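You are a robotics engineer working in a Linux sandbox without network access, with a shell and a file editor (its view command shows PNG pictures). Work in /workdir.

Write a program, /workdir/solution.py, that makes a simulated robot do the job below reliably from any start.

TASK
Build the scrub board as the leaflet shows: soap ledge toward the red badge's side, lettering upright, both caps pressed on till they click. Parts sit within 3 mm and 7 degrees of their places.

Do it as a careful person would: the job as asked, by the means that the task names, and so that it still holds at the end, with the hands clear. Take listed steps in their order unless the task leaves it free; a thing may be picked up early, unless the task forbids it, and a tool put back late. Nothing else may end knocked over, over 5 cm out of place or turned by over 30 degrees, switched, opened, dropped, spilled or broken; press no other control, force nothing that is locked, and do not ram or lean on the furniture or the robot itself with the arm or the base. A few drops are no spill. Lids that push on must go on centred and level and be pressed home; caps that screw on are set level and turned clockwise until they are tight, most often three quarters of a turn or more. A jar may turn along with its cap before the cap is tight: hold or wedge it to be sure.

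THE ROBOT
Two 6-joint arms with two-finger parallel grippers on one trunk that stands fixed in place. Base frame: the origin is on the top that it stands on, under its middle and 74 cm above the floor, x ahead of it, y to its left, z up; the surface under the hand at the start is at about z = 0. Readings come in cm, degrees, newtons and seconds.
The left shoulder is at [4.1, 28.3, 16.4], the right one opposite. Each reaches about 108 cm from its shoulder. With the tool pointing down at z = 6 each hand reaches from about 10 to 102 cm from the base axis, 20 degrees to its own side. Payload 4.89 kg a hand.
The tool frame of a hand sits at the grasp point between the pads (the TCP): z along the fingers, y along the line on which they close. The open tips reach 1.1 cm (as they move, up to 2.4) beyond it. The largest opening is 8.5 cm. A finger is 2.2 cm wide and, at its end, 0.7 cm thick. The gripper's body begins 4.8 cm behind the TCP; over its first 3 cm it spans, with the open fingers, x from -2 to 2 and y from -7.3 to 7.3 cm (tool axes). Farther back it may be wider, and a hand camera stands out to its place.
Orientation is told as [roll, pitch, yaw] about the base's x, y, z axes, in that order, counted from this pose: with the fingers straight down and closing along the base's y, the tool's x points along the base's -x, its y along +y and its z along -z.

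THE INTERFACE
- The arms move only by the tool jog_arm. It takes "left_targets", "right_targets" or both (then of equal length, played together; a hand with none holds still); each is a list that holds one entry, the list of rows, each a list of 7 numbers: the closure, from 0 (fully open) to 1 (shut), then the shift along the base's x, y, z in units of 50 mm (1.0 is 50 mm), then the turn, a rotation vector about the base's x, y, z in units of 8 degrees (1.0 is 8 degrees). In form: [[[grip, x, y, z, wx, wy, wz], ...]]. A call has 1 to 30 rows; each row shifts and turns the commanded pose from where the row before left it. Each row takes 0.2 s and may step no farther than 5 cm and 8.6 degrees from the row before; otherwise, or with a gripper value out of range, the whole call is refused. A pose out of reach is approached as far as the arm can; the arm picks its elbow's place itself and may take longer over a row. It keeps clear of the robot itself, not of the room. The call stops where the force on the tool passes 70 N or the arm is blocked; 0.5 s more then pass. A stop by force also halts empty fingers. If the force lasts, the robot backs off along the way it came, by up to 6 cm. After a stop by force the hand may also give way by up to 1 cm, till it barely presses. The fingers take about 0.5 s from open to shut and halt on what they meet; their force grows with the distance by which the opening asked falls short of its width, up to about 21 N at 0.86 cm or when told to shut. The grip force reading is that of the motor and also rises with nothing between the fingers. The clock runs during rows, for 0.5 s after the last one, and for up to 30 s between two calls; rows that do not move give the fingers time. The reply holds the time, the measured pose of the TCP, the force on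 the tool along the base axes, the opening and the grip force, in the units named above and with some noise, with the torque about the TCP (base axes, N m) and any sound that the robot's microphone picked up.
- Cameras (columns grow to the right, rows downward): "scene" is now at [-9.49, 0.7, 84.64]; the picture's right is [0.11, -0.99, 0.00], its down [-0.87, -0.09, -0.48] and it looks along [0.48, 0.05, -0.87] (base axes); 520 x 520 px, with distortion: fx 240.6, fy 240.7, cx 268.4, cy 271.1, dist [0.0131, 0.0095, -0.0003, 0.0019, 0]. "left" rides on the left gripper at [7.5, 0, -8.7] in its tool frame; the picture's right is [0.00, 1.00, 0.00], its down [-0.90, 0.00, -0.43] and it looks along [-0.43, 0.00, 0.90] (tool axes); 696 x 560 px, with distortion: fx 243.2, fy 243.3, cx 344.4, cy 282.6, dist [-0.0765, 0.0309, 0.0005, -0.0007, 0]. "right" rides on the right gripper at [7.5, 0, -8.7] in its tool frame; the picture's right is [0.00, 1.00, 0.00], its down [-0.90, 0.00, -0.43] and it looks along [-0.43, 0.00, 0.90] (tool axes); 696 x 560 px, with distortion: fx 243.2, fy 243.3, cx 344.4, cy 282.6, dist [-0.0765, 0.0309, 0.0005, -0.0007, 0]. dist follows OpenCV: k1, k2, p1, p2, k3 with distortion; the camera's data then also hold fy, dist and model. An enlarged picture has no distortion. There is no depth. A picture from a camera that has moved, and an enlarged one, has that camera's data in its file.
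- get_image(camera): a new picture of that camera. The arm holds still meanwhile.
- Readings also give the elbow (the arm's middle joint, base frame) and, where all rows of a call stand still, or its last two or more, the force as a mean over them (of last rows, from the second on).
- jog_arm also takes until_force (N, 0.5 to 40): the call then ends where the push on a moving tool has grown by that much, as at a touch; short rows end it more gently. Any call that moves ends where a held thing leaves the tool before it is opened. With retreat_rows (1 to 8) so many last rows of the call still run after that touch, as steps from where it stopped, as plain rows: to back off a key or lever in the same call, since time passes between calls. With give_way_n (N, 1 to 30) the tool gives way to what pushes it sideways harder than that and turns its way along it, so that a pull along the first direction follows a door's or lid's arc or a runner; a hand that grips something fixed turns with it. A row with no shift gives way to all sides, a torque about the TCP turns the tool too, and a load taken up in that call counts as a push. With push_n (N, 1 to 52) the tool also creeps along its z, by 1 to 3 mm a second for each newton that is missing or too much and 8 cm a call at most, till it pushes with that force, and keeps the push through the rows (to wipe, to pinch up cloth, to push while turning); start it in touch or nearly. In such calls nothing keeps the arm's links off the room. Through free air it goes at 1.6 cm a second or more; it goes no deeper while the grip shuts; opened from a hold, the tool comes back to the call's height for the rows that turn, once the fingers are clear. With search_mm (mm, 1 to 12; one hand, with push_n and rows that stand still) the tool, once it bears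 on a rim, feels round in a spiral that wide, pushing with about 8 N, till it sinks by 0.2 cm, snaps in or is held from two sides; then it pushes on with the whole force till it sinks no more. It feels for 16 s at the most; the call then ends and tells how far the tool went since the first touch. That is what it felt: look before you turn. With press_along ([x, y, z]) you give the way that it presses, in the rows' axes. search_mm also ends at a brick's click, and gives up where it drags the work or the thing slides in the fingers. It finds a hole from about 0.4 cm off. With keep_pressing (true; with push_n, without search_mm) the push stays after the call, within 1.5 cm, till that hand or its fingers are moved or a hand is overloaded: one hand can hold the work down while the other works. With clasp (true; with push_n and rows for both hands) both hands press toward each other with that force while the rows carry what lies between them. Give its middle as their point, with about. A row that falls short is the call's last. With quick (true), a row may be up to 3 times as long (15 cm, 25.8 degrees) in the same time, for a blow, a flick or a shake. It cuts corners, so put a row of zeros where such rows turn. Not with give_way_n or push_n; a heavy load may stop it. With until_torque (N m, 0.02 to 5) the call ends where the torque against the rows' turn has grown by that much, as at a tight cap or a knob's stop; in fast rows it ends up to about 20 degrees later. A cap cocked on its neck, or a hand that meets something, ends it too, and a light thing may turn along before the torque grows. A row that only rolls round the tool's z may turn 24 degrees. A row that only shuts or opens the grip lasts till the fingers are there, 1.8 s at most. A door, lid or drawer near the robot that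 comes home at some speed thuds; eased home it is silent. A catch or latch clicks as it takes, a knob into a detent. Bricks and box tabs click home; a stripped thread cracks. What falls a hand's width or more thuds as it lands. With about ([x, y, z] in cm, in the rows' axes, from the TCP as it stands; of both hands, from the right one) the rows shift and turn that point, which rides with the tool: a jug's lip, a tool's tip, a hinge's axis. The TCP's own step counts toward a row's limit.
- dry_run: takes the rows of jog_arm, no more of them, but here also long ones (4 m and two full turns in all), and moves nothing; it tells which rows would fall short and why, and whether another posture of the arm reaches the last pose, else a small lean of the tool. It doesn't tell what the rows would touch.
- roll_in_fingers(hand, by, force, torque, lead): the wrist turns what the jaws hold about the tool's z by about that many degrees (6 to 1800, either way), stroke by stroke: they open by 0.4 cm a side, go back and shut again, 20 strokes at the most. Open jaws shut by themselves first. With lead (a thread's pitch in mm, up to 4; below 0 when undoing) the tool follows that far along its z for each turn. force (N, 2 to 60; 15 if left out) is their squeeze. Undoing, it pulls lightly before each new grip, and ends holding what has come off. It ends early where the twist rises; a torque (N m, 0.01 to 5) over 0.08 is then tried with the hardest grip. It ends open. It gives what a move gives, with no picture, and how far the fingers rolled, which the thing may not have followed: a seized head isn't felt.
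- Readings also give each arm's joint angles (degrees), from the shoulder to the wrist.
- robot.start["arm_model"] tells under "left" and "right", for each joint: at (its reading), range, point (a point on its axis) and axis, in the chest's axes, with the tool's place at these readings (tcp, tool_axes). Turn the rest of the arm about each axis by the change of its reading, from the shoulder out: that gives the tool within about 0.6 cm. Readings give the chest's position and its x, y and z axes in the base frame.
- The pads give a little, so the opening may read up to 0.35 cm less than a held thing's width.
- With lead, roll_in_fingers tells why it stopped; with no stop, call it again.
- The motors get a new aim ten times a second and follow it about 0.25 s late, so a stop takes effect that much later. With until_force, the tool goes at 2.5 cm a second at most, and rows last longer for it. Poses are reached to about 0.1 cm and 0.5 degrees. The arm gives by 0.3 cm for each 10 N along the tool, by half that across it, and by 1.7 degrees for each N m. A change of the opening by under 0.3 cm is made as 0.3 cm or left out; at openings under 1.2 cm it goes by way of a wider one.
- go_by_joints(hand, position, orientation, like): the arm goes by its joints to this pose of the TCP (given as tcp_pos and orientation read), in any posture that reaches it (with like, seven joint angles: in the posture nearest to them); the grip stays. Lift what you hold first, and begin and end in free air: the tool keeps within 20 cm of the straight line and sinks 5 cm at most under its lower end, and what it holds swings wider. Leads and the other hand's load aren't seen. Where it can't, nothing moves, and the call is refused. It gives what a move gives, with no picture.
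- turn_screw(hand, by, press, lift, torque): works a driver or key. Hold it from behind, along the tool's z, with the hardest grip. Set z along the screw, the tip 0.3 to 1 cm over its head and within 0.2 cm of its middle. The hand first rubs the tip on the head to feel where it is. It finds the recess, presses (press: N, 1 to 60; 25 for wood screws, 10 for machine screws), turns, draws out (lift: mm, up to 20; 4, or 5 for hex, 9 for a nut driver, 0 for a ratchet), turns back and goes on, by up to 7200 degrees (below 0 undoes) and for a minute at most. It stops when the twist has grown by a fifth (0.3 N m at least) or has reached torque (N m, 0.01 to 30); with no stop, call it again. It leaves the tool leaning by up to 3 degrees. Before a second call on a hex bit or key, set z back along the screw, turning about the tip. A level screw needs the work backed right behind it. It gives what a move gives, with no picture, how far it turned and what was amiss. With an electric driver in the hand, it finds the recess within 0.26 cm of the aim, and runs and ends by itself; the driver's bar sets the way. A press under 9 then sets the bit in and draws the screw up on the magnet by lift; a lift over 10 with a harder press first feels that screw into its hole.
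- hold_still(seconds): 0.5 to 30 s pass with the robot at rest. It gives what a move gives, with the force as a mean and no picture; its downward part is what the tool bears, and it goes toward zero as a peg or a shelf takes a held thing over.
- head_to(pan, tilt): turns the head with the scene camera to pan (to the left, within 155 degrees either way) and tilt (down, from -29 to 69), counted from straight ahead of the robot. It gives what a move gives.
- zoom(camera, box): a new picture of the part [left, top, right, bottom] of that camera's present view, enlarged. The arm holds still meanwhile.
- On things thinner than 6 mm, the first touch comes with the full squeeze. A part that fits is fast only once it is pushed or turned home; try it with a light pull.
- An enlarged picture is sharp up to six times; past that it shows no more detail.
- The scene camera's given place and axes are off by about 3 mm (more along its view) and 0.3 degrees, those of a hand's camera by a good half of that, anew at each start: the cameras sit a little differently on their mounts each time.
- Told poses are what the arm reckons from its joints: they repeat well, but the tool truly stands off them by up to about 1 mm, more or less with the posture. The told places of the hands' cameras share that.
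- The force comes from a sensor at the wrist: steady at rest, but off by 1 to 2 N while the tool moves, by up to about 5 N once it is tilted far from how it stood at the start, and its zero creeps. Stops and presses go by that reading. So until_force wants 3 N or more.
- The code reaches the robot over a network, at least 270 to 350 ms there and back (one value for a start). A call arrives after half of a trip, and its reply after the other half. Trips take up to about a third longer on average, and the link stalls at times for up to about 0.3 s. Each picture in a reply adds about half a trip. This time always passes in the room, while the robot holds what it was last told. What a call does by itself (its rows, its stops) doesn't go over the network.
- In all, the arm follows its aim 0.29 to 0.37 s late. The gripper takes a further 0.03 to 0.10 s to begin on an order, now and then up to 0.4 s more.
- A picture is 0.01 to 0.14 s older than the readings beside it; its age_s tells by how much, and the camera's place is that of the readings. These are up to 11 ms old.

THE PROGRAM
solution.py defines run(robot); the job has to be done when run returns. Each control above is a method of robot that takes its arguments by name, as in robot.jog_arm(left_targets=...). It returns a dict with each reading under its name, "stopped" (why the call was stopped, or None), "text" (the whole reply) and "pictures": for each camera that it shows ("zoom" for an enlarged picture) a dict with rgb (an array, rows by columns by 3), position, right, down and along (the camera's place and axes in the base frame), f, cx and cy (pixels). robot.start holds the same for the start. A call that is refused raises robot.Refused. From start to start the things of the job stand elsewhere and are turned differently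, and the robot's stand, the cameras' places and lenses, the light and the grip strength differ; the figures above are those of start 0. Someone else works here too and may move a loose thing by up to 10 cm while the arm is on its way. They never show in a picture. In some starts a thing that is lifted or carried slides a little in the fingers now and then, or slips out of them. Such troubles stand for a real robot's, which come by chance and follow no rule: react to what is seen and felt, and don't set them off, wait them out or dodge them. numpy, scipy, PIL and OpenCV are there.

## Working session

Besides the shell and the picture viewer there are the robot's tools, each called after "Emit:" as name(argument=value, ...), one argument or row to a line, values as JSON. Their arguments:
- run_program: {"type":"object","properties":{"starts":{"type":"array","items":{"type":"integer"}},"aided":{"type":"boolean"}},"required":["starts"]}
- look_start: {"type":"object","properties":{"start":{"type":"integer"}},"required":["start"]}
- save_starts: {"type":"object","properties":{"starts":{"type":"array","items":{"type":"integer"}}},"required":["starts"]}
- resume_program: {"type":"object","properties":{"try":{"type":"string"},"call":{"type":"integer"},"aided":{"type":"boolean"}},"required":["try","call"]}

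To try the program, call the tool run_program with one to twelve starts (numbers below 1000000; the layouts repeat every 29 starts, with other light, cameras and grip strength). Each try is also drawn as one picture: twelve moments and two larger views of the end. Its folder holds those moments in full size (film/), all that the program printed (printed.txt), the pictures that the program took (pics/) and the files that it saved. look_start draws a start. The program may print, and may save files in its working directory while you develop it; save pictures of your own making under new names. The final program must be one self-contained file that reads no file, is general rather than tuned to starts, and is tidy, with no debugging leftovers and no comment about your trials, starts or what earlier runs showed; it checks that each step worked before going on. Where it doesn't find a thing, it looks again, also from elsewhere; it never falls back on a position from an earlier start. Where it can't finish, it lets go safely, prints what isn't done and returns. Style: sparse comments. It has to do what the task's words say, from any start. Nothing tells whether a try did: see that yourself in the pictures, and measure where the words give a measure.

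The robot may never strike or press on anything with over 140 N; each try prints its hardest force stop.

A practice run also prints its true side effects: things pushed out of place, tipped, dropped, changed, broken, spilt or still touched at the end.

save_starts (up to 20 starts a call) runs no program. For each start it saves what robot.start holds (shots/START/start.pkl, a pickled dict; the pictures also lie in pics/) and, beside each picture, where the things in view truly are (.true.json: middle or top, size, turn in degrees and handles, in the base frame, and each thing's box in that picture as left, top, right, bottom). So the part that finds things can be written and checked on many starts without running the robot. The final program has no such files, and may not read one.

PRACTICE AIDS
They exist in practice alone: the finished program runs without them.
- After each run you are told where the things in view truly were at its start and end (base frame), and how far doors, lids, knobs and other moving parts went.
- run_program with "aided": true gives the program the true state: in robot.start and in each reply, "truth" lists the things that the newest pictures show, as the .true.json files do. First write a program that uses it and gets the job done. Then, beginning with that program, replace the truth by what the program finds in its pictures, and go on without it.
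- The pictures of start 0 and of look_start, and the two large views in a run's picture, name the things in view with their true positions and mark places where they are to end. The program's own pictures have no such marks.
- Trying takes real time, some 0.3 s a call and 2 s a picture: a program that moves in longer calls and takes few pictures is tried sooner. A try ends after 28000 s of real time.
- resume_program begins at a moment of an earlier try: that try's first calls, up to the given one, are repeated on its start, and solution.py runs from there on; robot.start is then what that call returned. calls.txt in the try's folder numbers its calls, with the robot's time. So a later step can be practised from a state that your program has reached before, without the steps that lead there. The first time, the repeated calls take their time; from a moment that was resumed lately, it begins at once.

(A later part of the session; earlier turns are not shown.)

```bash
cd /workdir; cat src/a_base.py src/b_shapes.py
```

```text
"""Builds the scrub board: 4 zinc slats, 3 wooden slats, soap ledge, head panel, crown rail, 2 caps.

Lengths are in cm and angles in degrees. A pose is a 4 x 4 matrix in the base frame.
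"""
import collections
import contextlib
import copy
import functools
import itertools
import math

import cv2
import numpy as np
from scipy.spatial.transform import Rotation

X, Y, Z = np.eye(3)


# ---------------------------------------------------------------- geometry

def unit(v):
    return np.asarray(v, float) / (np.linalg.norm(v) + 1e-12)


def pose(place=(0, 0, 0), axes=None):
    T = np.eye(4)
    T[:3, 3] = place
    if axes is not None:
        T[:3, :3] = axes
    return T


def shift(x=0.0, y=0.0, z=0.0):
    return pose((x, y, z))


def turn(axis, angle):
    return pose(axes=Rotation.from_rotvec(np.asarray(axis, float) * angle, degrees=True).as_matrix())


def inv(T):
    return pose(-T[:3, :3].T @ T[:3, 3], T[:3, :3].T)


def apply(T, points):
    return np.asarray(points, float) @ T[:3, :3].T + T[:3, 3]


def rotvec(A, B):
    """The turn about the base axes that leads from pose A to pose B."""
    return Rotation.from_matrix(B[:3, :3] @ A[:3, :3].T).as_rotvec(degrees=True)


def angle(u, v):
    return math.degrees(math.acos(np.clip(unit(u) @ unit(v), -1, 1)))


def distance(A, B):
    return float(np.linalg.norm(A[:3, 3] - B[:3, 3]))


def at_height(T, z):
    return pose((T[0, 3], T[1, 3], z), T[:3, :3])


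def flat(x, y, z, yaw):
    return shift(x, y, z) @ turn(Z, yaw)


def heading(T):
    return math.degrees(math.atan2(T[1, 0], T[0, 0]))


def axes_from(z, x):
    z = unit(z)
    x = unit(x - z * (x @ z))
    return np.column_stack([x, np.cross(z, x), z])


def box(x0, x1, y0, y1, z0, z1):
    return np.array([sorted((x0, x1)), sorted((y0, y1)), sorted((z0, z1))], float).T


def box_distance(points, boxes):
    """Signed distance of each point from the nearest box."""
    q = np.abs(points[:, None] - boxes.mean(1)) - (boxes[:, 1] - boxes[:, 0]) / 2
    return (np.linalg.norm(np.maximum(q, 0), axis=-1) + np.minimum(q.max(-1), 0)).min(1)


def box_surface(b, step):
    grids = [np.linspace(lo, hi, max(2, math.ceil((hi - lo) / step) + 1)) for lo, hi in b.T]
    points = np.stack(np.meshgrid(*grids, indexing='ij'), -1).reshape(-1, 3)
    return points[box_distance(points, b[None]) > -1e-6]


def hidden_by(points, eye, boxes, grow):
    """Which points the boxes hide from the eye."""
    d = (eye - points + 1e-9)[:, None]
    t0, t1 = (boxes[:, 0] - grow - points[:, None]) / d, (boxes[:, 1] + grow - points[:, None]) / d
    near, far = np.minimum(t0, t1).max(-1), np.maximum(t0, t1).min(-1)
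    return ((near < far) & (far > 0) & (near < 1)).any(1)


def grid(xs, ys, zs):
    return np.stack(np.meshgrid(xs, ys, zs, indexing='ij'), -1).reshape(-1, 3).astype(float)


def between(A, B, share):
    return pose(A[:3, 3] + (B - A)[:3, 3] * share, turn(rotvec(A, B), share)[:3, :3] @ A[:3, :3])


def straight(A, B, step=4.0, swing=8.0):
    n = max(1, math.ceil(distance(A, B) / step), math.ceil(np.linalg.norm(rotvec(A, B)) / swing))
    return [between(A, B, k / n) for k in range(1, n + 1)]


# ---------------------------------------------------------------- the arms

DOWN = turn(Y, 180)
TRAVEL_Z = 33.5
FULL_OPENING = 8.5
WRIST_BACK = 24.2
UPPER_ARM, MOVING, WRIST = slice(0, 18), slice(8, None), slice(34, None)


def upright_tool(x, y, z, yaw=0.0):
    return flat(x, y, z, yaw) @ DOWN


def camera_pose(picture):
    return pose(picture['position'], np.column_stack([picture[k] for k in ('right', 'down', 'along')]))


def tip_reach(opening):
    return 2.5 - 1.4 * (max(opening - 2.0, 0) / 6.5) ** 2


def hand_boxes(opening):
    """Boxes that enclose the hand, in its tool frame: fingers first, then body, camera and side box."""
    g, tip = opening / 2, tip_reach(opening)
    boxes = []
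    for s in (-1, 1):
        boxes += [box(-1.1, 1.1, s * g, s * (g + 0.7), tip - 3.8, tip),
                  box(-0.9, 0.9, s * (g + 0.6), s * (g + 1.3), tip - 4.4, tip - 0.6),
                  box(-1.95, 1.95, s * g, s * (g + 3.2), -5.0, tip - 4.0),
                  box(-1.5, 1.5, s * (g + 2), s * min(g + 4.8, 7.4), -9.5, tip - 6.0),
                  box(-1.5, 1.5, s * 3, s * 7.1, -9.5, -5.6)]
    return np.array(boxes + [box(-2, 2, -4.3, 4.3, -8, -4.7), box(-3.8, 3.8, -3.8, 3.8, -15, -7.8),
                             box(-5.3, -3, -1.65, 1.65, -12, -8.15), box(3.5, 9.8, -1.3, 1.3, -11.9, -8.1)])


class Arm:
    """One arm with its elbow up: where its links lie for a tool pose, and routes between poses."""

    def __init__(self, name, start):
        self.name = name
        self.side = 1 if name == 'left' else -1
        self.base = np.add(start['arm_model'][name]['point'][0], start['chest position'])
        self.home = upright_tool(self.base[0] + 32, self.base[1] + 3 * self.side, TRAVEL_Z)
        self.held = self.source = None
        self.closure, self.width, self.spheres = 0.0, 0.0, self.links(self.home)
        self.read(start)
        self.aim = self.tool
        self.picture = start['pictures'][name]
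        self.mount = inv(self.tool) @ camera_pose(self.picture)
        self.camera_fix, self.grey = np.zeros(6), None

    def read(self, reply):
        axes = Rotation.from_euler('xyz', reply[self.name + '_orientation'], degrees=True).as_matrix()
        self.tool = pose(reply[self.name + '_tcp_pos'], axes @ DOWN[:3, :3])
        self.opening = reply[self.name + '_grip_width']
        links = self.links(self.tool)
        if links is not None:
            self.spheres = links

    def load(self):
        return self.held.at(self.tool @ self.held.T)

    def wrist(self, place, z):
        """The wrist's middle, the normal of the arm's plane and the axis of the second wrist joint."""
        middle = place - WRIST_BACK * z
        v = middle[:2] - self.base[:2]
        radius = np.linalg.norm(v)
        if radius < 15:
            return None
        a = math.atan2(v[1], v[0]) + self.side * math.asin(13.4 / radius)
        normal = np.array([-math.sin(a), math.cos(a), 0])
        axis = np.cross(z, normal)
        return (middle, normal, unit(axis)) if np.linalg.norm(axis) > 0.4 else None

    def twist(self, T):
        wrist = self.wrist(T[:3, 3], T[:3, 2])
        return None if wrist is None else math.degrees(math.atan2(wrist[2] @ -T[:3, 1], wrist[2] @ -T[:3, 0]))

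    def links(self, T):
        """Spheres (x, y, z, radius) along the links from the shoulder out, or None out of reach."""
        wrist = self.wrist(T[:3, 3], T[:3, 2])
        if wrist is None or abs(self.twist(T)) > 171:
            return None
        middle, normal, axis = wrist
        ahead, inward = np.cross(normal, Z), -self.side * normal
        second = middle - 10 * axis
        first = second - 12.7 * inward
        r, h = (first - self.base) @ ahead, first[2] - self.base[2]
        span = math.hypot(r, h)
        if not 12.5 < span < 79.5:
            return None
        a = math.atan2(h, r) + math.acos((span ** 2 + 42.5 ** 2 - 39.2 ** 2) / (85 * span))
        if a > math.radians(170):
            return None
        elbow = self.base + 42.5 * (math.cos(a) * ahead + math.sin(a) * Z)
        chain = [(self.base - 16 * Z, self.base + 2 * Z, 7.0, 4), (self.base, self.base + 15 * inward, 6.2, 4),
                 (self.base + 13.8 * inward, elbow + 13.8 * inward, 5.6, 10), (elbow + 15 * inward, elbow, 6.2, 4),
                 (elbow, first, 4.6, 12), (first - 2 * inward, second, 4.4, 6), (second, middle, 4.4, 4),
                 (middle - 2 * T[:3, 2], middle + 8 * T[:3, 2], 4.2, 5)]
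        return np.vstack([np.column_stack([np.linspace(p, q, n), np.full(n, size)]) for p, q, size, n in chain])

    def route(self, A, B):
        """Poses from A to B round the arm's base, with the last joint kept off its limit."""
        twists = self.twist(A), self.twist(B)
        if None in twists:
            return None
        ends = [T[:3, 3] - self.base for T in (A, B)]
        polar = [np.array([math.hypot(*v[:2]), math.atan2(v[1], v[0]), v[2]]) for v in ends]
        lean = Rotation.align_vectors([B[:3, 2]], [A[:3, 2]])[0].as_rotvec(degrees=True)
        for n in (1, 2, 3, 4, 6, 8, 11, 14, 18, 23, 30, 38, 48, 60):
            path = [A]
            for s in np.arange(1, n + 1) / n:
                r, a, h = polar[0] + s * (polar[1] - polar[0])
                place = self.base + (r * math.cos(a), r * math.sin(a), h)
                z = turn(lean, s)[:3, :3] @ A[:3, 2]
                wrist = self.wrist(place, z)
                if wrist is None:
                    return None
                path.append(pose(place, axes_from(z, -wrist[2])) @ turn(Z, -twists[0] - s * (twists[1] - twists[0])))
                if distance(*path[-2:]) > 4.2 or np.linalg.norm(rotvec(*path[-2:])) > 8.2:
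                    break
            else:
                return path[1:]
        return None


# ---------------------------------------------------------------- shapes

def edge(p, q, first, second, sharp=True, step=0.5, least=4):
    """Points along an edge: place, direction, the normals of its two faces, and whether it is sharp."""
    p, q = np.array(p, float), np.array(q, float)
    n = int(np.clip(np.linalg.norm(q - p) / step, least, 24))
    places = p + np.outer((np.arange(n) + 0.5) / n, q - p)
    return np.hstack([places, np.tile([*unit(q - p), *first, *second, sharp], (n, 1))])


def box_edges(boxes):
    edges = []
    for b, k, i, j in itertools.product(boxes, range(3), (0, 1), (0, 1)):
        a, c = (k + 1) % 3, (k + 2) % 3
        p, q = b.copy()
        p[a] = q[a] = b[i, a]
        p[c] = q[c] = b[j, c]
        first, second = np.eye(3)[a] * (2 * i - 1), np.eye(3)[c] * (2 * j - 1)
        e = edge(p, q, first, second)
        beside = [box_distance(e[:, :3] + 0.02 * d, boxes) for d in (first - second, second - first)]
        edges.append(e[np.minimum(*beside) > 0])
    return edges


def painted(x, y, z0, z1):
    """A rectangle on the upright face at y."""
    corners, normal = grid([-x, x], [y], [z0, z1])[[0, 1, 3, 2]], Y * np.sign(y)
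    return np.vstack([edge(p, q, normal, normal) for p, q in zip(corners, np.roll(corners, -1, 0))])


def turned(profile, x=0.0, sharp=False, n=24):
    """Edges of a round body about z, from its outline as (radius, z) going up."""
    edges = []
    slopes = [unit((b[1] - a[1], a[0] - b[0])) for a, b in zip(profile, profile[1:])]
    for a in np.arange(n) * 2 * np.pi / n:
        out, before, after = (np.array([math.cos(t), math.sin(t), 0]) for t in a + np.array([0, -1, 1]) * np.pi / n)
        points = [x * X + r * out + z * Z for r, z in profile]
        for k, (s, c) in enumerate(slopes):
            if s > 0.1:
                edges.append(edge(*points[k:k + 2], s * before + c * Z, s * after + c * Z, False, 0.3, 2))
            if k:
                below = slopes[k - 1][0] * out + slopes[k - 1][1] * Z
                edges.append([[*points[k], *np.cross(Z, out), *below, *(s * out + c * Z), sharp]])
    return np.vstack(edges)


class Shape:
    """Boxes that enclose a thing, and the edges by which it is found. x is its length and z its up."""

    def __init__(self, solid=(), marks=(), envelope=(), filling=()):
        self.drawn, self.marks = np.reshape(solid, (-1, 2, 3)), marks
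        self.solid = np.reshape([*solid, *filling], (-1, 2, 3))
        self.boxes = np.array([*self.solid, *envelope])
        self.bounds = np.array([self.boxes[:, 0].min(0), self.boxes[:, 1].max(0)])

    def edges(self):
        return np.vstack([*box_edges(self.drawn), *self.marks])

    def skin(self):
        points = np.vstack([box_surface(b, 0.8) for b in self.boxes])
        return points[box_distance(points, self.boxes) > -0.05]


@functools.cache
def hand_shape(opening):
    return Shape(envelope=hand_boxes(opening))


def centred(x, y, z):
    return box(-x, x, -y, y, -z, z)


def slat_shape(face, rib):
    return Shape([centred(8, 0.27, 1), centred(7.3, face, 1), centred(7.3, 0.65, rib)])


@functools.cache
def frame_shape(steps_done):
    solid, marks, dowels = [box(-8.12, 8.12, -1.2, 1.2, 1.3, BAR_TOP)], [], []
    for s in (-1, 1):
        solid += [box(s * 8.12, s * 10.21, -1.2, 1.2, 1.25, POST_TOP), box(s * 7.22, s * 10.39, -6.2, 6.2, 0, 1.25)]
        for t in (-1, 1):
            solid += [box(s * 7.41, s * 8.12, t * 0.34, t * 1.2, 1.25, POST_TOP - 0.6),
                      box(s * 7.41, s * 8.12, t * 0.55, t * 1.2, POST_TOP - 0.6, POST_TOP)]
        dowels.append(box(s * DOWEL - 0.5, s * DOWEL + 0.5, -0.5, 0.5, POST_TOP, DOWEL_TOP))
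        marks.append(turned([(0.5, POST_TOP), (0.5, DOWEL_TOP - 0.25), (0.33, DOWEL_TOP), (0, DOWEL_TOP)], s * DOWEL))
    filling = [b + seat for kind, seat in STEPS[:steps_done] for b in SHAPES[kind].boxes]
    return Shape(solid, marks, dowels, filling)


def panel_shape():
    border = [painted(x, y, -z, z) for y in (-0.6, 0.6) for x, z in ((6.87, 1.8), (6.68, 1.61))]
    return Shape([centred(8, 0.27, 2.2), centred(7.3, 0.6, 2.2)], border)


def rail_shape():
    holes = np.vstack([turned([(0.7, 0.7), (0.6, 0.7), (0, 0.7)], s * DOWEL, True, 16) for s in (-1, 1)])
    return Shape([centred(10.8, 1.5, 0.7)], [holes, holes * np.append(np.tile([1, 1, -1], 4), 1)])


BOARD_TOP, BAR_TOP, POST_TOP, DOWEL_TOP, DOWEL = 0.9, 3.5, 23.55, 26.2, 9.17
CAP_OUTLINE = [(0, -1.05), (1.1, -1.05), (1.1, 0.55), (0.5, 1.05), (0, 1.05)]
PEGS = [box(x - 0.5, x + 0.5, y - 0.4, y + 0.4, BOARD_TOP, 1.8) for x in (-28.1, -16.3) for y in (10, 12)]
SHAPES = {
    'zinc': slat_shape(0.53, 0.68),
    'wood': slat_shape(0.44, 0.5),
    'ledge': Shape([box(-8, 8, -0.27, 0.27, -0.7, 0.65), box(-7.28, 7.28, -2.98, 0.62, -0.7, 0.65),
                    box(-7.28, 7.28, -2.98, -2.6, -0.7, 1.2)]),
    'panel': panel_shape(),
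    'rail': rail_shape(),
    'cap': Shape(marks=[turned(CAP_OUTLINE, n=32)], envelope=[centred(1.1, 1.1, 1.05)]),
    'board': Shape([box(-32, 32, -13.47, 13.47, 0, 0.8)], envelope=[box(-32, 32, -13.5, 13.5, 0.8, BOARD_TOP), *PEGS]),
    'leaflet': Shape(marks=[painted(21, -0.01, 0, 30)], envelope=[box(-21, 21, 0, 17, 0, 30)]),
}
RIMMED_CAP = Shape(marks=[turned(CAP_OUTLINE, sharp=True, n=32)], envelope=SHAPES['cap'].boxes)

# The leaflet's steps, with each part's seat in the frame. The badge is on the frame's -y side.
STEPS = [*(('zinc', (0, 0, z)) for z in (4.5, 6.5, 8.5, 10.5)), *(('wood', (0, 0, z)) for z in (12.5, 14.5, 16.5)),
         ('ledge', (0, 0, 18.2)), ('panel', (0, 0, 21.05)), ('rail', (0, 0, 24.25)),
         ('cap', (DOWEL, 0, 26.0)), ('cap', (-DOWEL, 0, 26.0))]


class Thing:
    def __init__(self, kind, T, shape=None):
        self.kind, self.T, self.shape, self.score = kind, T, shape or SHAPES[kind], 0.0

    def at(self, T):
        return Thing(self.kind, T, self.shape)

    @property
    def place(self):
        return apply(self.T, self.shape.bounds.mean(0))

    @property
    def corners(self):
        return apply(self.T, grid(*self.shape.bounds.T))

    def gap(self, points):
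        return box_distance(apply(inv(self.T), points), self.shape.boxes)

    def is_clear_of(self, points, margin):
        local = apply(inv(self.T), points)
        near = box_distance(local, self.shape.bounds[None]) < margin
        return not near.any() or (box_distance(local[near], self.shape.boxes) >= np.broadcast_to(margin, near.shape)[near]).all()
```

```bash
cd /workdir; cat src/c_vision.py
```

```text
# ---------------------------------------------------------------- pictures

CAMERA_DOUBT = np.array([0.2, 0.2, 0.3, 0.2, 0.2, 0.2])


def nudge(change):
    return pose(change[:3], Rotation.from_rotvec(change[3:], degrees=True).as_matrix())


class View:
    """A picture of a hand's camera, or one that is only planned, with the robot's parts that hide things in it."""

    def __init__(self, picture, told, arm, tool, blockers, spheres):
        self.rgb, self.told = np.asarray(picture['rgb']), told
        self.focal = np.array([picture['f'], picture.get('fy', picture['f'])])
        self.middle = np.array([picture['cx'], picture['cy']])
        self.lens = picture.get('dist', np.zeros(5))
        self.arm, self.tool, self.blockers, self.spheres = arm, tool, blockers, spheres
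        self.correct()

    def soft(self):
        return cv2.GaussianBlur(self.rgb.astype(np.float32), (0, 0), 0.6)

    def correct(self):
        fix = nudge((self.arm.camera_fix.reshape(2, 3) @ self.tool[:3, :3].T).ravel())
        self.eye, self.axes = self.told[:3, 3] + fix[:3, 3], fix[:3, :3] @ self.told[:3, :3]

    def project(self, points):
        p = (points - self.eye) @ self.axes
        x, y = np.clip(p[:, :2] / np.maximum(p[:, 2:], 0.01), -3, 3).T
        k1, k2, p1, p2, k3 = self.lens
        r = np.minimum(x * x + y * y, 3.5)
        s = 1 + r * (k1 + r * (k2 + r * k3))
        return self.middle + self.focal * np.column_stack([x * s + 2 * p1 * x * y + p2 * (r + 2 * x * x),
                                                           y * s + 2 * p2 * x * y + p1 * (r + 2 * y * y)])

    def sees(self, points, things=()):
        pixels = self.project(points)
        seen = ((pixels > 3) & (pixels < np.array(self.rgb.shape[1::-1]) - 4)).all(1)
        seen &= (points - self.eye) @ self.axes[:, 2] > 1
        for thing in (*self.blockers, *things):
            back = inv(thing.T)
            seen[seen] = ~hidden_by(apply(back, points[seen]), apply(back, self.eye), thing.shape.boxes, 0.03)
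        rays, centres = points[seen] - self.eye, self.spheres[:, :3] - self.eye
        lengths = np.linalg.norm(rays, axis=1, keepdims=True)
        along = rays @ centres.T / lengths
        inside = (centres ** 2).sum(1) - along ** 2 < (self.spheres[:, 3] + 1) ** 2
        seen[seen] = ~((along > 0) & (along < lengths) & inside).any(1)
        return seen


def sample(image, pixels):
    maps = pixels.astype(np.float32).reshape(len(pixels), -1, 2)
    values = cv2.remap(image, maps, None, cv2.INTER_LINEAR, borderMode=cv2.BORDER_REPLICATE)
    return values.reshape(*pixels.shape[:-1], -1)


def visible_edges(thing, view, others):
    e, eye = thing.shape.edges, apply(inv(thing.T), view.eye)
    rays = eye - e[:, :3]
    rays /= np.linalg.norm(rays, axis=1, keepdims=True)
    first, second = (rays * e[:, 6:9]).sum(1) > 0, (rays * e[:, 9:12]).sum(1) > 0
    e = e[((first != second) | (first & (e[:, 12] > 0))) & (np.abs((rays * e[:, 3:6]).sum(1)) < 0.97)]
    e = e[~hidden_by(e[:, :3], eye, thing.shape.solid, -0.02)]
    return e[view.sees(apply(thing.T, e[:, :3]), others)]


def edge_profiles(view, T, edges, reach, camera_reach=0.0):
    """For each edge point: how its pixel moves with the thing and with the camera, how far it may be off,
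    and the picture's slope in steps of a pixel across the edge."""
    points = apply(T, edges[:, :3])
    pixels = view.project(points)
    along = view.project(points + 0.02 * edges[:, 3:6] @ T[:3, :3].T) - pixels
    along /= np.linalg.norm(along, axis=1, keepdims=True) + 1e-12
    across = along[:, ::-1] * (1, -1)
    moves = np.column_stack([((view.project(points + 0.01 * a) - pixels) * across).sum(1) * 100 for a in (X, Y, Z)])
    by_thing, by_camera = (np.hstack([moves @ axes, np.radians(np.cross(points - centre, moves) @ axes)])
                           for centre, axes in ((T[:3, 3], T[:3, :3]), (view.eye, -view.tool[:3, :3])))
    spread = np.clip(np.linalg.norm(np.hstack([by_thing * reach, by_camera * camera_reach]), axis=1), 1.0, 25)
    n = math.ceil(2 * spread.max()) + 2
    spots = pixels[:, None] + np.arange(-n, n + 1)[:, None] * across[:, None]
    profile = sum(sample(view.soft, spots + k * along[:, None]) for k in (-1.2, 0, 1.2)) / 3
    profile /= profile.mean(1, keepdims=True) + 16
    return by_thing, by_camera, spread, np.linalg.norm(profile[:, 2:] - profile[:, :-2], axis=2) / 2


def peaks(slope):
    """The strength of each peak of the slopes, and its offset from their middle."""
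    before, here, after = slope[:, :-2], slope[:, 1:-1], slope[:, 2:]
    strength = np.where((here >= before) & (here > after), here ** 2 / (here ** 2 + 0.035 ** 2), 0)
    fine = 0.5 * (before - after) / np.minimum(before - 2 * here + after, -1e-6) * (strength > 0)
    return strength, np.arange(here.shape[1]) - here.shape[1] // 2 + fine


def balance(edges):
    """Weights by which the few edges across a thing count as much as those along it."""
    along = np.abs(edges[:, 3]) > 0.9
    return np.where(along, 0.5 / (along.mean() + 0.1), 0.5 / (1.1 - along.mean()))


def search(thing, doubt, views, others):
    """Tries all shifts and turns within the doubt, two at a time, and keeps those that meet the most edges."""
    tables = []
    for v in views:
        edges = visible_edges(thing, v, others)
        if len(edges) > 5:
            jacobian, _, spread, slope = edge_profiles(v, thing.T, edges, doubt)
            width = 2 * math.ceil(np.median(spread) / 5) + 1
            near = cv2.dilate(np.float32(peaks(slope)[0]), np.ones((1, width - 2 or 1)))
            near = cv2.GaussianBlur(near, (0, 0), width / 4, sigmaY=0.01)
            tables.append((jacobian * doubt, near * balance(edges)[:, None]))
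    best, steps = np.zeros(6), grid(*[np.linspace(-2, 2, 17)] * 2, [0])[:, :2]
    for pair in ((1, 5), (0, 2), (1, 3), (2, 4), (1, 5), (0, 4)):
        tries = np.tile(best, (len(steps), 1))
        tries[:, pair] = steps
        votes = -0.004 * (tries ** 2).sum(1) * sum(len(j) for j, _ in tables)
        for jacobian, near in tables:
            columns = np.clip(np.rint(jacobian @ tries.T).astype(int) + near.shape[1] // 2, 0, near.shape[1] - 1)
            votes += np.take_along_axis(near, columns, 1).sum(0)
        best = tries[votes.argmax()]
    thing.T = thing.T @ nudge(best * doubt)


def adjust(things, doubts, views, others=(), arms=(), shares=(1, 0.7, 0.5, 0.35, 0.2, 0.1, 0.05, 0)):
    """Moves the things, and the cameras of these arms, till the edges lie on those in the views.
    A doubt tells how far off a thing may be, along and about its own axes."""
    doubt = np.array(list(doubts) + [CAMERA_DOUBT] * len(arms), float)
    change = np.array([np.zeros(6)] * len(things) + [arm.camera_fix for arm in arms])
    starts = [t.T for t in things]
    for k, share in enumerate(shares):
        if k % 3 == 0:
            seen = [(i, v, visible_edges(t, v, [o for o in (*others, *things) if o is not t and o.kind != 'board']))
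                    for i, t in enumerate(things) for v in views]
        rows = []
        for i, v, e in seen:
            if len(e) > 5:
                by_thing, by_camera, spread, slope = edge_profiles(v, things[i].T, e, share * doubt[i],
                                                                   share * CAMERA_DOUBT * (v.arm in arms))
                strength, offset = peaks(slope)
                best = np.arange(len(e)), (strength * np.exp(-0.5 * (offset / spread[:, None]) ** 2)).argmax(1)
                jacobian = np.zeros((len(e), *doubt.shape))
                jacobian[:, i] = by_thing
                if v.arm in arms:
                    jacobian[:, len(things) + arms.index(v.arm)] = by_camera
                rows.append((np.full(len(e), i), balance(e), jacobian.reshape(len(e), -1), spread, offset[best],
                             strength[best]))
        if not rows:
            return
        owner, worth, jacobian, spread, offset, strength = map(np.concatenate, zip(*rows))
        rest = offset
        for tight in (1, 0.6, 0.4):
            weighted = jacobian.T * strength / ((tight * spread) ** 2 + rest ** 2) / 4
            step = np.linalg.solve(weighted @ jacobian + np.diag(doubt.ravel() ** -2),
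                                   weighted @ offset - (change / doubt ** 2).ravel())
            rest = offset - jacobian @ step
        change += step.reshape(-1, 6)
        for t, start, c in zip(things, starts, change):
            t.T = start @ nudge(c)
        for arm, c in zip(arms, change[len(things):]):
            arm.camera_fix = c.copy()
        for v in views if arms else ():
            v.correct()
    for i, t in enumerate(things):
        agreement = (worth * strength * np.exp(-0.5 * (rest / 0.9) ** 2))[owner == i]
        t.score = float(agreement.sum() / (worth[owner == i].sum() + 5))


def fit(guess, doubt, views, others=()):
    thing, doubt = guess.at(guess.T), np.array(doubt, float)
    search(thing, doubt, views, others)
    adjust([thing], [doubt], views, others, shares=(0.3, 0.2, 0.12, 0.06, 0))
    return thing
```

```bash
cd /workdir; cat src/d_find.py
```

```text
# ---------------------------------------------------------------- finding things

SURE = 0.62
CELL = 0.25
MAP_X, MAP_Y = np.arange(-10, 78, CELL), np.arange(-64, 62, CELL)
MAP = grid(MAP_X, MAP_Y, [0]).reshape(len(MAP_X), len(MAP_Y), 3)


def ramp(values, low, high):
    return np.clip((values - low) / (high - low), 0, 1)


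def table_colour(views):
    """The colour of the commonest hue on the ground."""
    points = MAP[::6, ::6].reshape(-1, 3)
    colours = np.vstack([sample(v.soft, v.project(points[v.sees(points)])) for v in views])
    hues, common = np.diff(np.log(colours + 4)), slice(None)
    for reach in (0.15, 0.08, 0.05, 0.05):
        common = np.linalg.norm(hues - np.median(hues[common], 0), axis=1) < reach
    return np.median(colours[common], 0)


def tints(view, points):
    """Red over green, green over blue and brightness, as logarithms and against the grey table."""
    pixels = view.project(points.reshape(-1, 3)).reshape(*points.shape[:-1], 2)
    r, g, b = np.moveaxis(np.log(sample(view.soft, pixels) + 4) - np.log(view.arm.grey + 4), -1, 0)
    return r - g, g - b, g


COLOURS = {
    'board': lambda rg, gb, light: ramp(rg + gb, 0.3, 0.45),
    'dark': lambda rg, gb, light: ramp(rg + gb, 0.35, 0.2) * ramp(rg + gb, -0.4, -0.2) * ramp(light, 0.0, -0.4),
    'white': lambda rg, gb, light: ramp(abs(rg + gb), 0.2, 0.1) * ramp(light, -0.15, 0.5),
    'zinc': lambda rg, gb, light: ramp(gb, 0.27, 0.12) * ramp(rg, 0.23, 0.1) * ramp(rg + gb, -0.35, -0.15),
    'panel': lambda rg, gb, light: ramp(gb, 0.26, 0.16) * ramp(rg + gb, -0.1, 0.03) * ramp(light, -0.7, -0.3),
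    'wood': lambda rg, gb, light: ramp(rg - gb, 0.0, 0.07) * ramp(rg + gb, 0.13, 0.27) * ramp(rg - gb, 0.36, 0.22),
    'ledge': lambda rg, gb, light: ramp(rg + gb, -0.2, -0.45),
    'rail': lambda rg, gb, light: ramp(gb, -0.06, 0.02) * ramp(rg, 0.25, 0.16) * ramp(light, -0.4, 0.0),
    'table': lambda rg, gb, light: ramp(abs(rg) + abs(gb), 0.15, 0.08) * ramp(abs(light + 0.1), 0.8, 0.6),
    'cap': lambda rg, gb, light: ramp(rg - gb, 0.25, 0.45),
}


def floor_height(board, points):
    local = np.abs(apply(inv(board.T), points))
    return BOARD_TOP * ((local[..., 0] < 32) & (local[..., 1] < 13.5))


class Chart:
    """The views laid over each other on a surface of the given heights."""

    def __init__(self, views, heights, others=()):
        self.layers = []
        points = MAP + np.multiply.outer(heights, Z)
        for v in views:
            coarse = points[2::4, 2::4]
            rays = v.eye - coarse
            seen = v.sees(coarse.reshape(-1, 3), others).reshape(coarse.shape[:2])
            weight = cv2.erode(np.uint8(seen), np.ones((2, 2))) * rays[..., 2] ** 3 / np.linalg.norm(rays, axis=2) ** 5
            weight = cv2.resize(weight, MAP.shape[1::-1], interpolation=cv2.INTER_NEAREST)
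            tint = tints(v, points)
            levels = np.uint8(np.clip(np.dstack(tint) * (200, 200, 80) + 128, 0, 255))
            odd = levels - cv2.medianBlur(levels, 37).astype(np.float32)
            ribs = cv2.blur(np.abs(tint[2] - cv2.GaussianBlur(tint[2], (0, 0), 1.5)), (3, 3))
            standing_out = ramp(np.linalg.norm(odd, axis=2), 4, 16)
            self.layers.append((weight, tint, dict(dark=standing_out, panel=standing_out, rail=ramp(odd[..., 2], 2, 12),
                                                   zinc=ramp(ribs, 0.01, 0.035))))
        self.total = sum(layer[0] for layer in self.layers) + 1e-9

    def evidence(self, colour):
        """Where the colour is. Greys count where they stand out or are ribbed, and pale wood where it is brighter."""
        return np.float32(sum(weight * COLOURS[colour](*tint) * cues.get(colour, 1)
                              for weight, tint, cues in self.layers) / self.total)


def best_places(evidence, inside, around, yaws, count):
    """Where the evidence fills the patches inside, but none of those around: (score, x, y, yaw), best first."""
    def mean_over(image, b):
        size, centre = np.maximum(np.rint(np.ptp(b, axis=0) / CELL), 1).astype(int), np.rint(b.mean(0) / CELL).astype(int)
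        return np.roll(cv2.blur(image, (size[1], size[0])), -centre[:2], (0, 1))

    side, scores = int(np.hypot(*evidence.shape)), []
    for yaw in yaws:
        warp = cv2.getRotationMatrix2D((evidence.shape[1] / 2, evidence.shape[0] / 2), -float(yaw), 1)
        warp[:, 2] += (side - np.array(evidence.shape[::-1])) / 2
        image = cv2.warpAffine(evidence, warp, (side, side))
        fill = sum(mean_over(image, b) for b in inside) / len(inside)
        rims = [mean_over(image, b) for b in around]
        score = fill - (functools.reduce(np.maximum, rims) + sum(rims) / len(rims)) / 2
        scores.append(cv2.warpAffine(score, warp, evidence.shape[::-1], flags=cv2.WARP_INVERSE_MAP | cv2.INTER_LINEAR))
    best, which, places = np.max(scores, 0), np.argmax(scores, 0), []
    tops = np.argwhere((best >= cv2.dilate(best, np.ones((7, 7)))) & (best > 0.08))
    for i, j in sorted(tops, key=lambda p: -best[tuple(p)]):
        x, y = MAP_X[i], MAP_Y[j]
        if all(box_distance(apply(inv(flat(a, b, 0, c)), [[x, y, 0]]), np.array(inside)) > 0.5 for _, a, b, c in places):
            places.append((best[i, j], x, y, yaws[which[i, j]]))
        if len(places) == count:
            break
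    return places


def rim(x, y, ends, sides):
    return ([patch(s * x, s * (x + ends), -y, y) for s in (-1, 1)]
            + [patch(-x, x, s * y, s * (y + sides)) for s in (-1, 1)])


def patch(x0, x1, y0, y1):
    return box(x0, x1, y0, y1, -9, 9)


def colour_share(colour, points, views, others=()):
    """How much of what is seen at these points has the colour."""
    seen = [(v, points[v.sees(points, others)]) for v in views]
    values = [COLOURS[colour](*tints(v, p)) for v, p in seen if len(p)]
    return float(np.concatenate(values).mean()) if values else 0.0


def best_of(things):
    return max(things, key=lambda t: t.score, default=None)


def find_board(views):
    places = best_places(Chart(views, BOARD_TOP).evidence('board'), [patch(-32, 32, -13.5, 13.5)],
                         rim(32, 13.5, 3, 3), np.arange(-135, -45, 2), 1)
    return best_of(fit(Thing('board', flat(x, y, 0, yaw)), (0.5, 0.5, 0.01, 0.01, 0.01, 1), views)
                   for _, x, y, yaw in places)


def find_wall(views, board):
    """The x of the back wall, whose foot is the darkest line behind the board."""
    x, y = board.place[:2]
    xs, line = x + np.arange(36, 41, 0.1), grid([x + 28], y + np.arange(5, 45), [0])
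    seen = [(v, line[v.sees(line), 1]) for v in views]
    light = np.hstack([tints(v, grid(xs, ys, [0]))[2].reshape(len(xs), -1) for v, ys in seen if len(ys)])
    return xs[np.median(light - light.mean(0), axis=1).argmin()]


def find_frame(shape, views, board):
    """Finds the frame by its dark feet. Which side has the badge is left open."""
    feet = [patch(s * 7.2, s * 10.4, -6.2, 6.2) for s in (-1, 1)]
    around = rim(10.6, 6.4, 1.5, 1.5) + [patch(-7, 7, -6.2, 6.2)]
    chart = Chart(views, floor_height(board, MAP) + 1.0)
    fits = []
    for _, x, y, yaw in best_places(chart.evidence('dark'), feet, around, np.arange(0, 180, 3), 4):
        T = flat(x, y, 0, yaw)
        a, b = floor_height(board, apply(T, [[-8.8, 0, 0], [8.8, 0, 0]]))
        T = at_height(T, (a + b) / 2) @ turn(Y, math.degrees((a - b) / 17.6))
        first = fit(Thing('frame', T, shape), (0.4, 0.4, 0.15, 0.7, 0.7, 2.5), views)
        fits.append(fit(first, (0.2, 0.2, 0.1, 0.7, 0.7, 1), views))
    return best_of(fits)


def find_leaflet(views, board):
    evidence = Chart(views, 0.0).evidence('white')
    evidence[board.gap(MAP.reshape(-1, 3)).reshape(evidence.shape) < 1] = np.percentile(evidence, 70)
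    around = [patch(-21, 0, -1.2, 0), patch(0, 21, -1.2, 0), patch(-26, -22, 0, 2), patch(22, 26, 0, 2)]
    places = best_places(evidence, [patch(-21, 21, 0, 2)], around, np.arange(-120, -60, 2), 5)
    first = [fit(Thing('leaflet', flat(x, y, 0.45, yaw) @ turn(X, -30)), (1.5, 0.5, 0.1, 0.4, 0.1, 1.5), views)
             for _, x, y, yaw in places]
    return best_of(fit(t, (0.4, 0.2, 0.2, 0.5, 0.1, 0.5), views) for t in first)


def resting(kind, x, y, yaw, roll, board, supports=()):
    """A long part as it comes to rest at this place, perhaps over the board's edge or on one of the supports."""
    skin = apply(turn(X, roll), SHAPES[kind].skin)
    middle = (skin.min(0) + skin.max(0)) / 2
    skin = skin[skin[:, 2] < skin[:, 2].min() + 0.01] - middle
    lows = grid(np.linspace(skin[:, 0].min(), skin[:, 0].max(), 33), np.linspace(-1, 1, 5) * np.ptp(skin[:, 1]) / 2, [0])
    ground = apply(flat(x, y, 0, yaw), lows)
    floor = floor_height(board, ground)
    for thing, z in itertools.product([t for t in supports if t.gap(ground).min() < 2], np.arange(0.5, 4, 0.15)):
        floor = np.maximum(floor, z * (thing.gap(ground + z * Z) < 0.05))
    slopes = grid(np.linspace(-0.3, 0.3, 61), np.linspace(-0.4, 0.4, 21), [0])
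    heights = (floor - slopes @ lows.T).max(1)
    k = np.argmin(heights + 0.02 * np.abs(slopes).sum(1))
    lean = pose(axes=axes_from(Z - slopes[k], X))
    return Thing(kind, flat(x, y, heights[k], yaw) @ lean @ shift(0, -middle[1], -middle[2] - skin[0, 2]) @ turn(X, roll))


# For each way that a long part can lie: its width and half height on the chart, and its rolls about its length.
LIES = {
    'zinc': [(1.8, 1.1, (0,)), (2.6, 1.1, (90,))],
    'wood': [(1.8, 1.1, (0, 90))],
    'ledge': [(3.6, 1.1, (0, 180, 90, -90))],
    'panel': [(2.2, 2.6, (0,)), (4.4, 1.1, (90,))],
    'rail': [(3.0, 1.1, (0, 90))],
}


def body_points(thing):
    reach = max(thing.shape.bounds[1, 0] - 1.5, 0.4)
    return thing.place + np.outer(np.linspace(-reach, reach, 15), thing.T[:3, 0])


def nearest_views(views, place, others, count=4):
    points = np.array(place) + grid([-3, 0, 3], [-3, 0, 3], [0])
    worth = [v.sees(points, others).sum() * v.focal[0] / np.linalg.norm(v.eye - place) ** 2 for v in views]
    return [views[i] for i in np.argsort(worth)[::-1][:count] if worth[i] > 0]


def bar_guesses(kind, T, roll, tilt, board, others):
    """The part at rest on the ground and on what lies there, or else leaning at this tilt."""
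    guesses = [resting(kind, *T[:2, 3], heading(T), roll, board, supports) for supports in ((), others)]
    if tilt:
        height = guesses[0].T[2, 3] - 0.3 + SHAPES[kind].bounds[1, 0] * math.sin(math.radians(abs(tilt)))
        return [Thing(kind, flat(*guesses[0].T[:2, 3], height, heading(T)) @ turn(Y, tilt) @ turn(X, roll))]
    return guesses[:1 + (distance(guesses[0].T, guesses[1].T) > 0.15)]


def fit_bar(kind, x, y, yaw, rolls, views, board, others, thorough=False):
    """The best fit of a long part near this place. Fits at rest count for more than free ones."""
    tries, flips = [], (0, 180) if kind == 'ledge' else (0,)
    tilts, asides = ((0, -6, 6, -12, 12), (0, -0.8, 0.8)) if thorough else ((0,), (0,))
    for tilt, aside in itertools.product(tilts, asides):
        if tries and best_of(tries).score > (SURE - 0.04 if tilt else 0.72):
            break
        for roll, flip in itertools.product(rolls, flips):
            for guess in bar_guesses(kind, flat(x, y, 0, yaw + flip) @ shift(y=aside), roll, tilt, board, others):
                free = fit(guess, (0.7, 0.35, 0.35, 4, 1, 2), views, others)
                free = fit(free, (0.25, 0.15, 0.2, 5, 1, 0.7), views, others)
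                free.score -= 0.06 if tilt else 0.04
                tries += [free] + [fit(still, (0.2, 0.15, 0.08, 0.3, 0.2, 0.5), views, others) for still in
                                   bar_guesses(kind, flat(*free.place, heading(free.T)), roll, 0, board, others)]
    thing = best_of(tries)
    thing.score *= ramp(colour_share(kind, body_points(thing), views, others), 0.1, 0.5)
    return thing


def find_bars(kind, count, views, board, others, charts, blanks):
    """Likely places of the long parts of one kind, best first. Blanks are where a close look has shown none."""
    half, places, found = SHAPES[kind].bounds[1, 0], [], []
    for width, height, rolls in LIES[kind]:
        evidence = charts(height).evidence(kind) * free_cells(others)
        inside = [patch(-half + 0.3, half - 0.3, -width / 2, width / 2)]
        around = rim(half + 0.4, width / 2 + 0.3, 3, 1)
        places += [(*p, rolls) for p in best_places(evidence, inside, around, np.arange(0, 180, 4), count + 9)]
    for _, x, y, yaw, rolls in sorted(places, reverse=True):
        if sum(t.score > SURE for t in distinct(found)) < count:
            found.append(fit_bar(kind, x, y, yaw, rolls, nearest_views(views, (x, y, 1), others), board, others))
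            if any(t.kind == kind and t.gap(body_points(found[-1])).mean() < 0.7 for t in blanks):
                found[-1].score *= 0.6
    return [t for t in distinct(found) if t.score > 0.25]


def free_cells(things):
    coarse = MAP[1::2, 1::2].reshape(-1, 3) + 1.5 * Z
    free = np.min([t.gap(coarse) for t in things], 0).reshape(len(MAP_X) // 2, -1) > 0.7
    return np.kron(free, np.ones((2, 2), 'f'))


def distinct(things):
    things = sorted(things, key=lambda t: -t.score)
    return [t for i, t in enumerate(things) if all(o.gap(body_points(t)).mean() > 0.7 for o in things[:i])]


def find_caps(views, others, charts):
    """Red spots of a cap's size, best first."""
    evidence = charts(1.1).evidence('cap') * free_cells(others)
    caps = []
    for score, x, y, _ in best_places(evidence, [patch(-0.8, 0.8, -0.8, 0.8)], rim(1.8, 1.8, 1, 1), [0], 4):
        caps.append(Thing('cap', shift(x, y, 1.5)))
        caps[-1].score = score
    return [t for t in distinct(caps) if t.score > 0.25]


def caps_on(frame, views):
    """A red spot of a cap's size that lies on the frame, beside the dowels."""
    spots = grid(np.arange(-11, 11, 0.4), np.arange(-3, 3, 0.4), np.arange(4, 28, 0.4))
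    spots = apply(frame.T, spots[np.hypot(abs(spots[:, 0]) - DOWEL, spots[:, 1]) > 1.6])
    spots = spots[np.minimum(frame.gap(spots) - 0.8, 1.4 - frame.gap(spots - 0.2 * Z)) > 0]
    seen = np.array([v.sees(spots, [frame]) for v in views])
    red = (seen * [COLOURS['cap'](*tints(v, spots)) for v in views]).sum(0) / (seen.sum(0) + 1)
    cap = Thing('cap', pose(spots[red.argmax()]))
    cap.score = 0.5
    return [cap] if red.max() > 0.7 else []


def wrong_end(cap, views, others):
    """From 0 to 1, how much the views show a dark hole in this cap's top, or none in its open end."""
    def redness(view, points):
        red_over_green, _, green = tints(view, apply(cap.T, points))
        return red_over_green + green

    wrong = [0.0]
    for view, end in itertools.product(views, (-1, 1)):
        middle = grid([-0.15, 0.15], [-0.15, 0.15], [1.05 * end])
        if angle(end * cap.T[:3, 2], view.eye - cap.place) < 55 and view.sees(apply(cap.T, middle), others).all():
            body = np.percentile(redness(view, grid(*[np.linspace(-0.7, 0.7, 5)] * 3)), 70)
            dark = ramp(body - redness(view, middle).mean(), 0.25, 0.6)
            wrong.append(dark if end > 0 else 1 - dark)
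    return max(wrong)


def fit_cap(place, views, board, others):
    """The best fit of a cap near this place: upright, on its side, on its bevel or upside down."""
    nearby = place + grid(*[np.linspace(-2, 2, 21)] * 2, np.linspace(-1, 1, 11))
    seen = [v.sees(nearby, others) for v in views]
    red = np.prod([np.where(s, COLOURS['cap'](*tints(v, nearby)), 1) for v, s in zip(views, seen)], 0) * np.any(seen, 0)
    if red.sum() < 100:
        return Thing('cap', pose(place))
    middle, tries = red @ nearby / red.sum(), []
    for tilt, yaw in [(0, 0), (180, 0), *itertools.product((30, 90, 140), range(0, 360, 45))]:
        thing = Thing('cap', flat(*middle, yaw) @ turn(Y, tilt))
        adjust([thing], [(0.25, 0.25, 0.25, 12, 12, 0.01)], views, others)
        singles = [thing.at(thing.T) for _ in views]
        for single, view in zip(singles, views):
            adjust([single], [(0.08, 0.08, 0.08, 1, 1, 0.01)], [view], others, shares=(1, 0.5, 0.2, 0))
        rim_points = apply(thing.T, thing.shape.edges[:, :3])
        afloat = abs((rim_points[:, 2] - floor_height(board, rim_points)).min())
        thing.score = (np.mean([t.score for t in singles if t.score] or 0)
                       - 0.12 * ramp(afloat, 0.15, 0.45) - 0.25 * wrong_end(thing, views, others))
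        tries.append(thing)
    return best_of(tries)


def fit_held_cap(cap, tool, views, others):
    """Places a cap in the fingers by its rims, and judges that by its outline."""
    T = pose(cap.place, axes_from(cap.T[:3, 2], np.cross(tool[:3, 1], cap.T[:3, 2])))
    rims = fit(Thing('cap', T, RIMMED_CAP), (0.14, 0.03, 0.14, 0.4, 2.4, 0.4), views, others)
    return fit(cap.at(rims.T), (0.02, 0.02, 0.02, 0.2, 0.2, 0.2), views, others)


def fit_held_bar(bar, tool, views, others):
    """Places a long part in the fingers, in which it may have slid or swung."""
    closing = np.abs(tool[:3, 1] @ bar.T[:3, :3])
    doubt = np.hstack([0.03 + 0.2 * (1 - closing), 0.4 + 2 * closing])
    seen = fit(bar, doubt, views, others)
    if seen.score > SURE:
        return seen
    wider = doubt * (1 + 1.5 * (doubt == doubt[:3].max()))
    swung = best_of(fit(bar.at(tool @ turn(Y, a) @ inv(tool) @ bar.T), wider, views, others) for a in range(-30, 31, 6))
    return swung if swung.score > seen.score + 0.04 else seen


def lettering_up(panel, views, others):
    """Above 0 where the lettering reads upright along the panel's z, below 0 where it is upside down."""
    blanks = np.vstack([grid([-0.4, -0.3, -0.2, 0.93, 1.03, 1.13], [-0.66], np.linspace(-0.4, 0.4, 7)),
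                        grid([-2.55, -2.43, -2.3, -1.75, -1.63, -1.5], [-0.66], np.linspace(-0.15, 0.4, 7))])
    total = 0.0
    for view, face in itertools.product(views, (panel.T, panel.T @ turn(Z, 180))):
        clear, inked = apply(face, blanks), apply(face @ turn(Y, 180), blanks)
        seen = view.sees(clear, [panel, *others]) & view.sees(inked, [panel, *others])
        if seen.any():
            total += (tints(view, clear[seen])[2] - tints(view, inked[seen])[2]).sum() / len(blanks)
    return total


def shows_seated(view, frame, kind, seat):
    """Whether the view shows the top of such a part at this seat, by its edges and its colour.
    A cap need only be on its dowel."""
    shape, T = SHAPES[kind], frame.T @ shift(*seat)
    if kind == 'cap':
        return colour_share(kind, apply(T, grid([-0.4, 0.4], [-0.4, 0.4], [0.4, 0.7, 1])), [view], [frame]) > 0.7
    upper = shape.edges[(abs(shape.edges[:, 3]) > 0.9) & (shape.edges[:, 2] > 0.3)]
    seen = fit(Thing(kind, T, Shape(marks=[upper], filling=shape.solid)), (0.01, 0.05, 0.07, 1, 0.2, 0.2), [view], [frame])
    top = apply(seen.T, grid(np.linspace(-0.7, 0.7, 13), [0], [1]) * shape.bounds[1])
    coloured = kind in ('panel', 'rail') or colour_share(kind, top, [view], [frame]) > 0.5
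    return coloured and seen.score > 0.45
```

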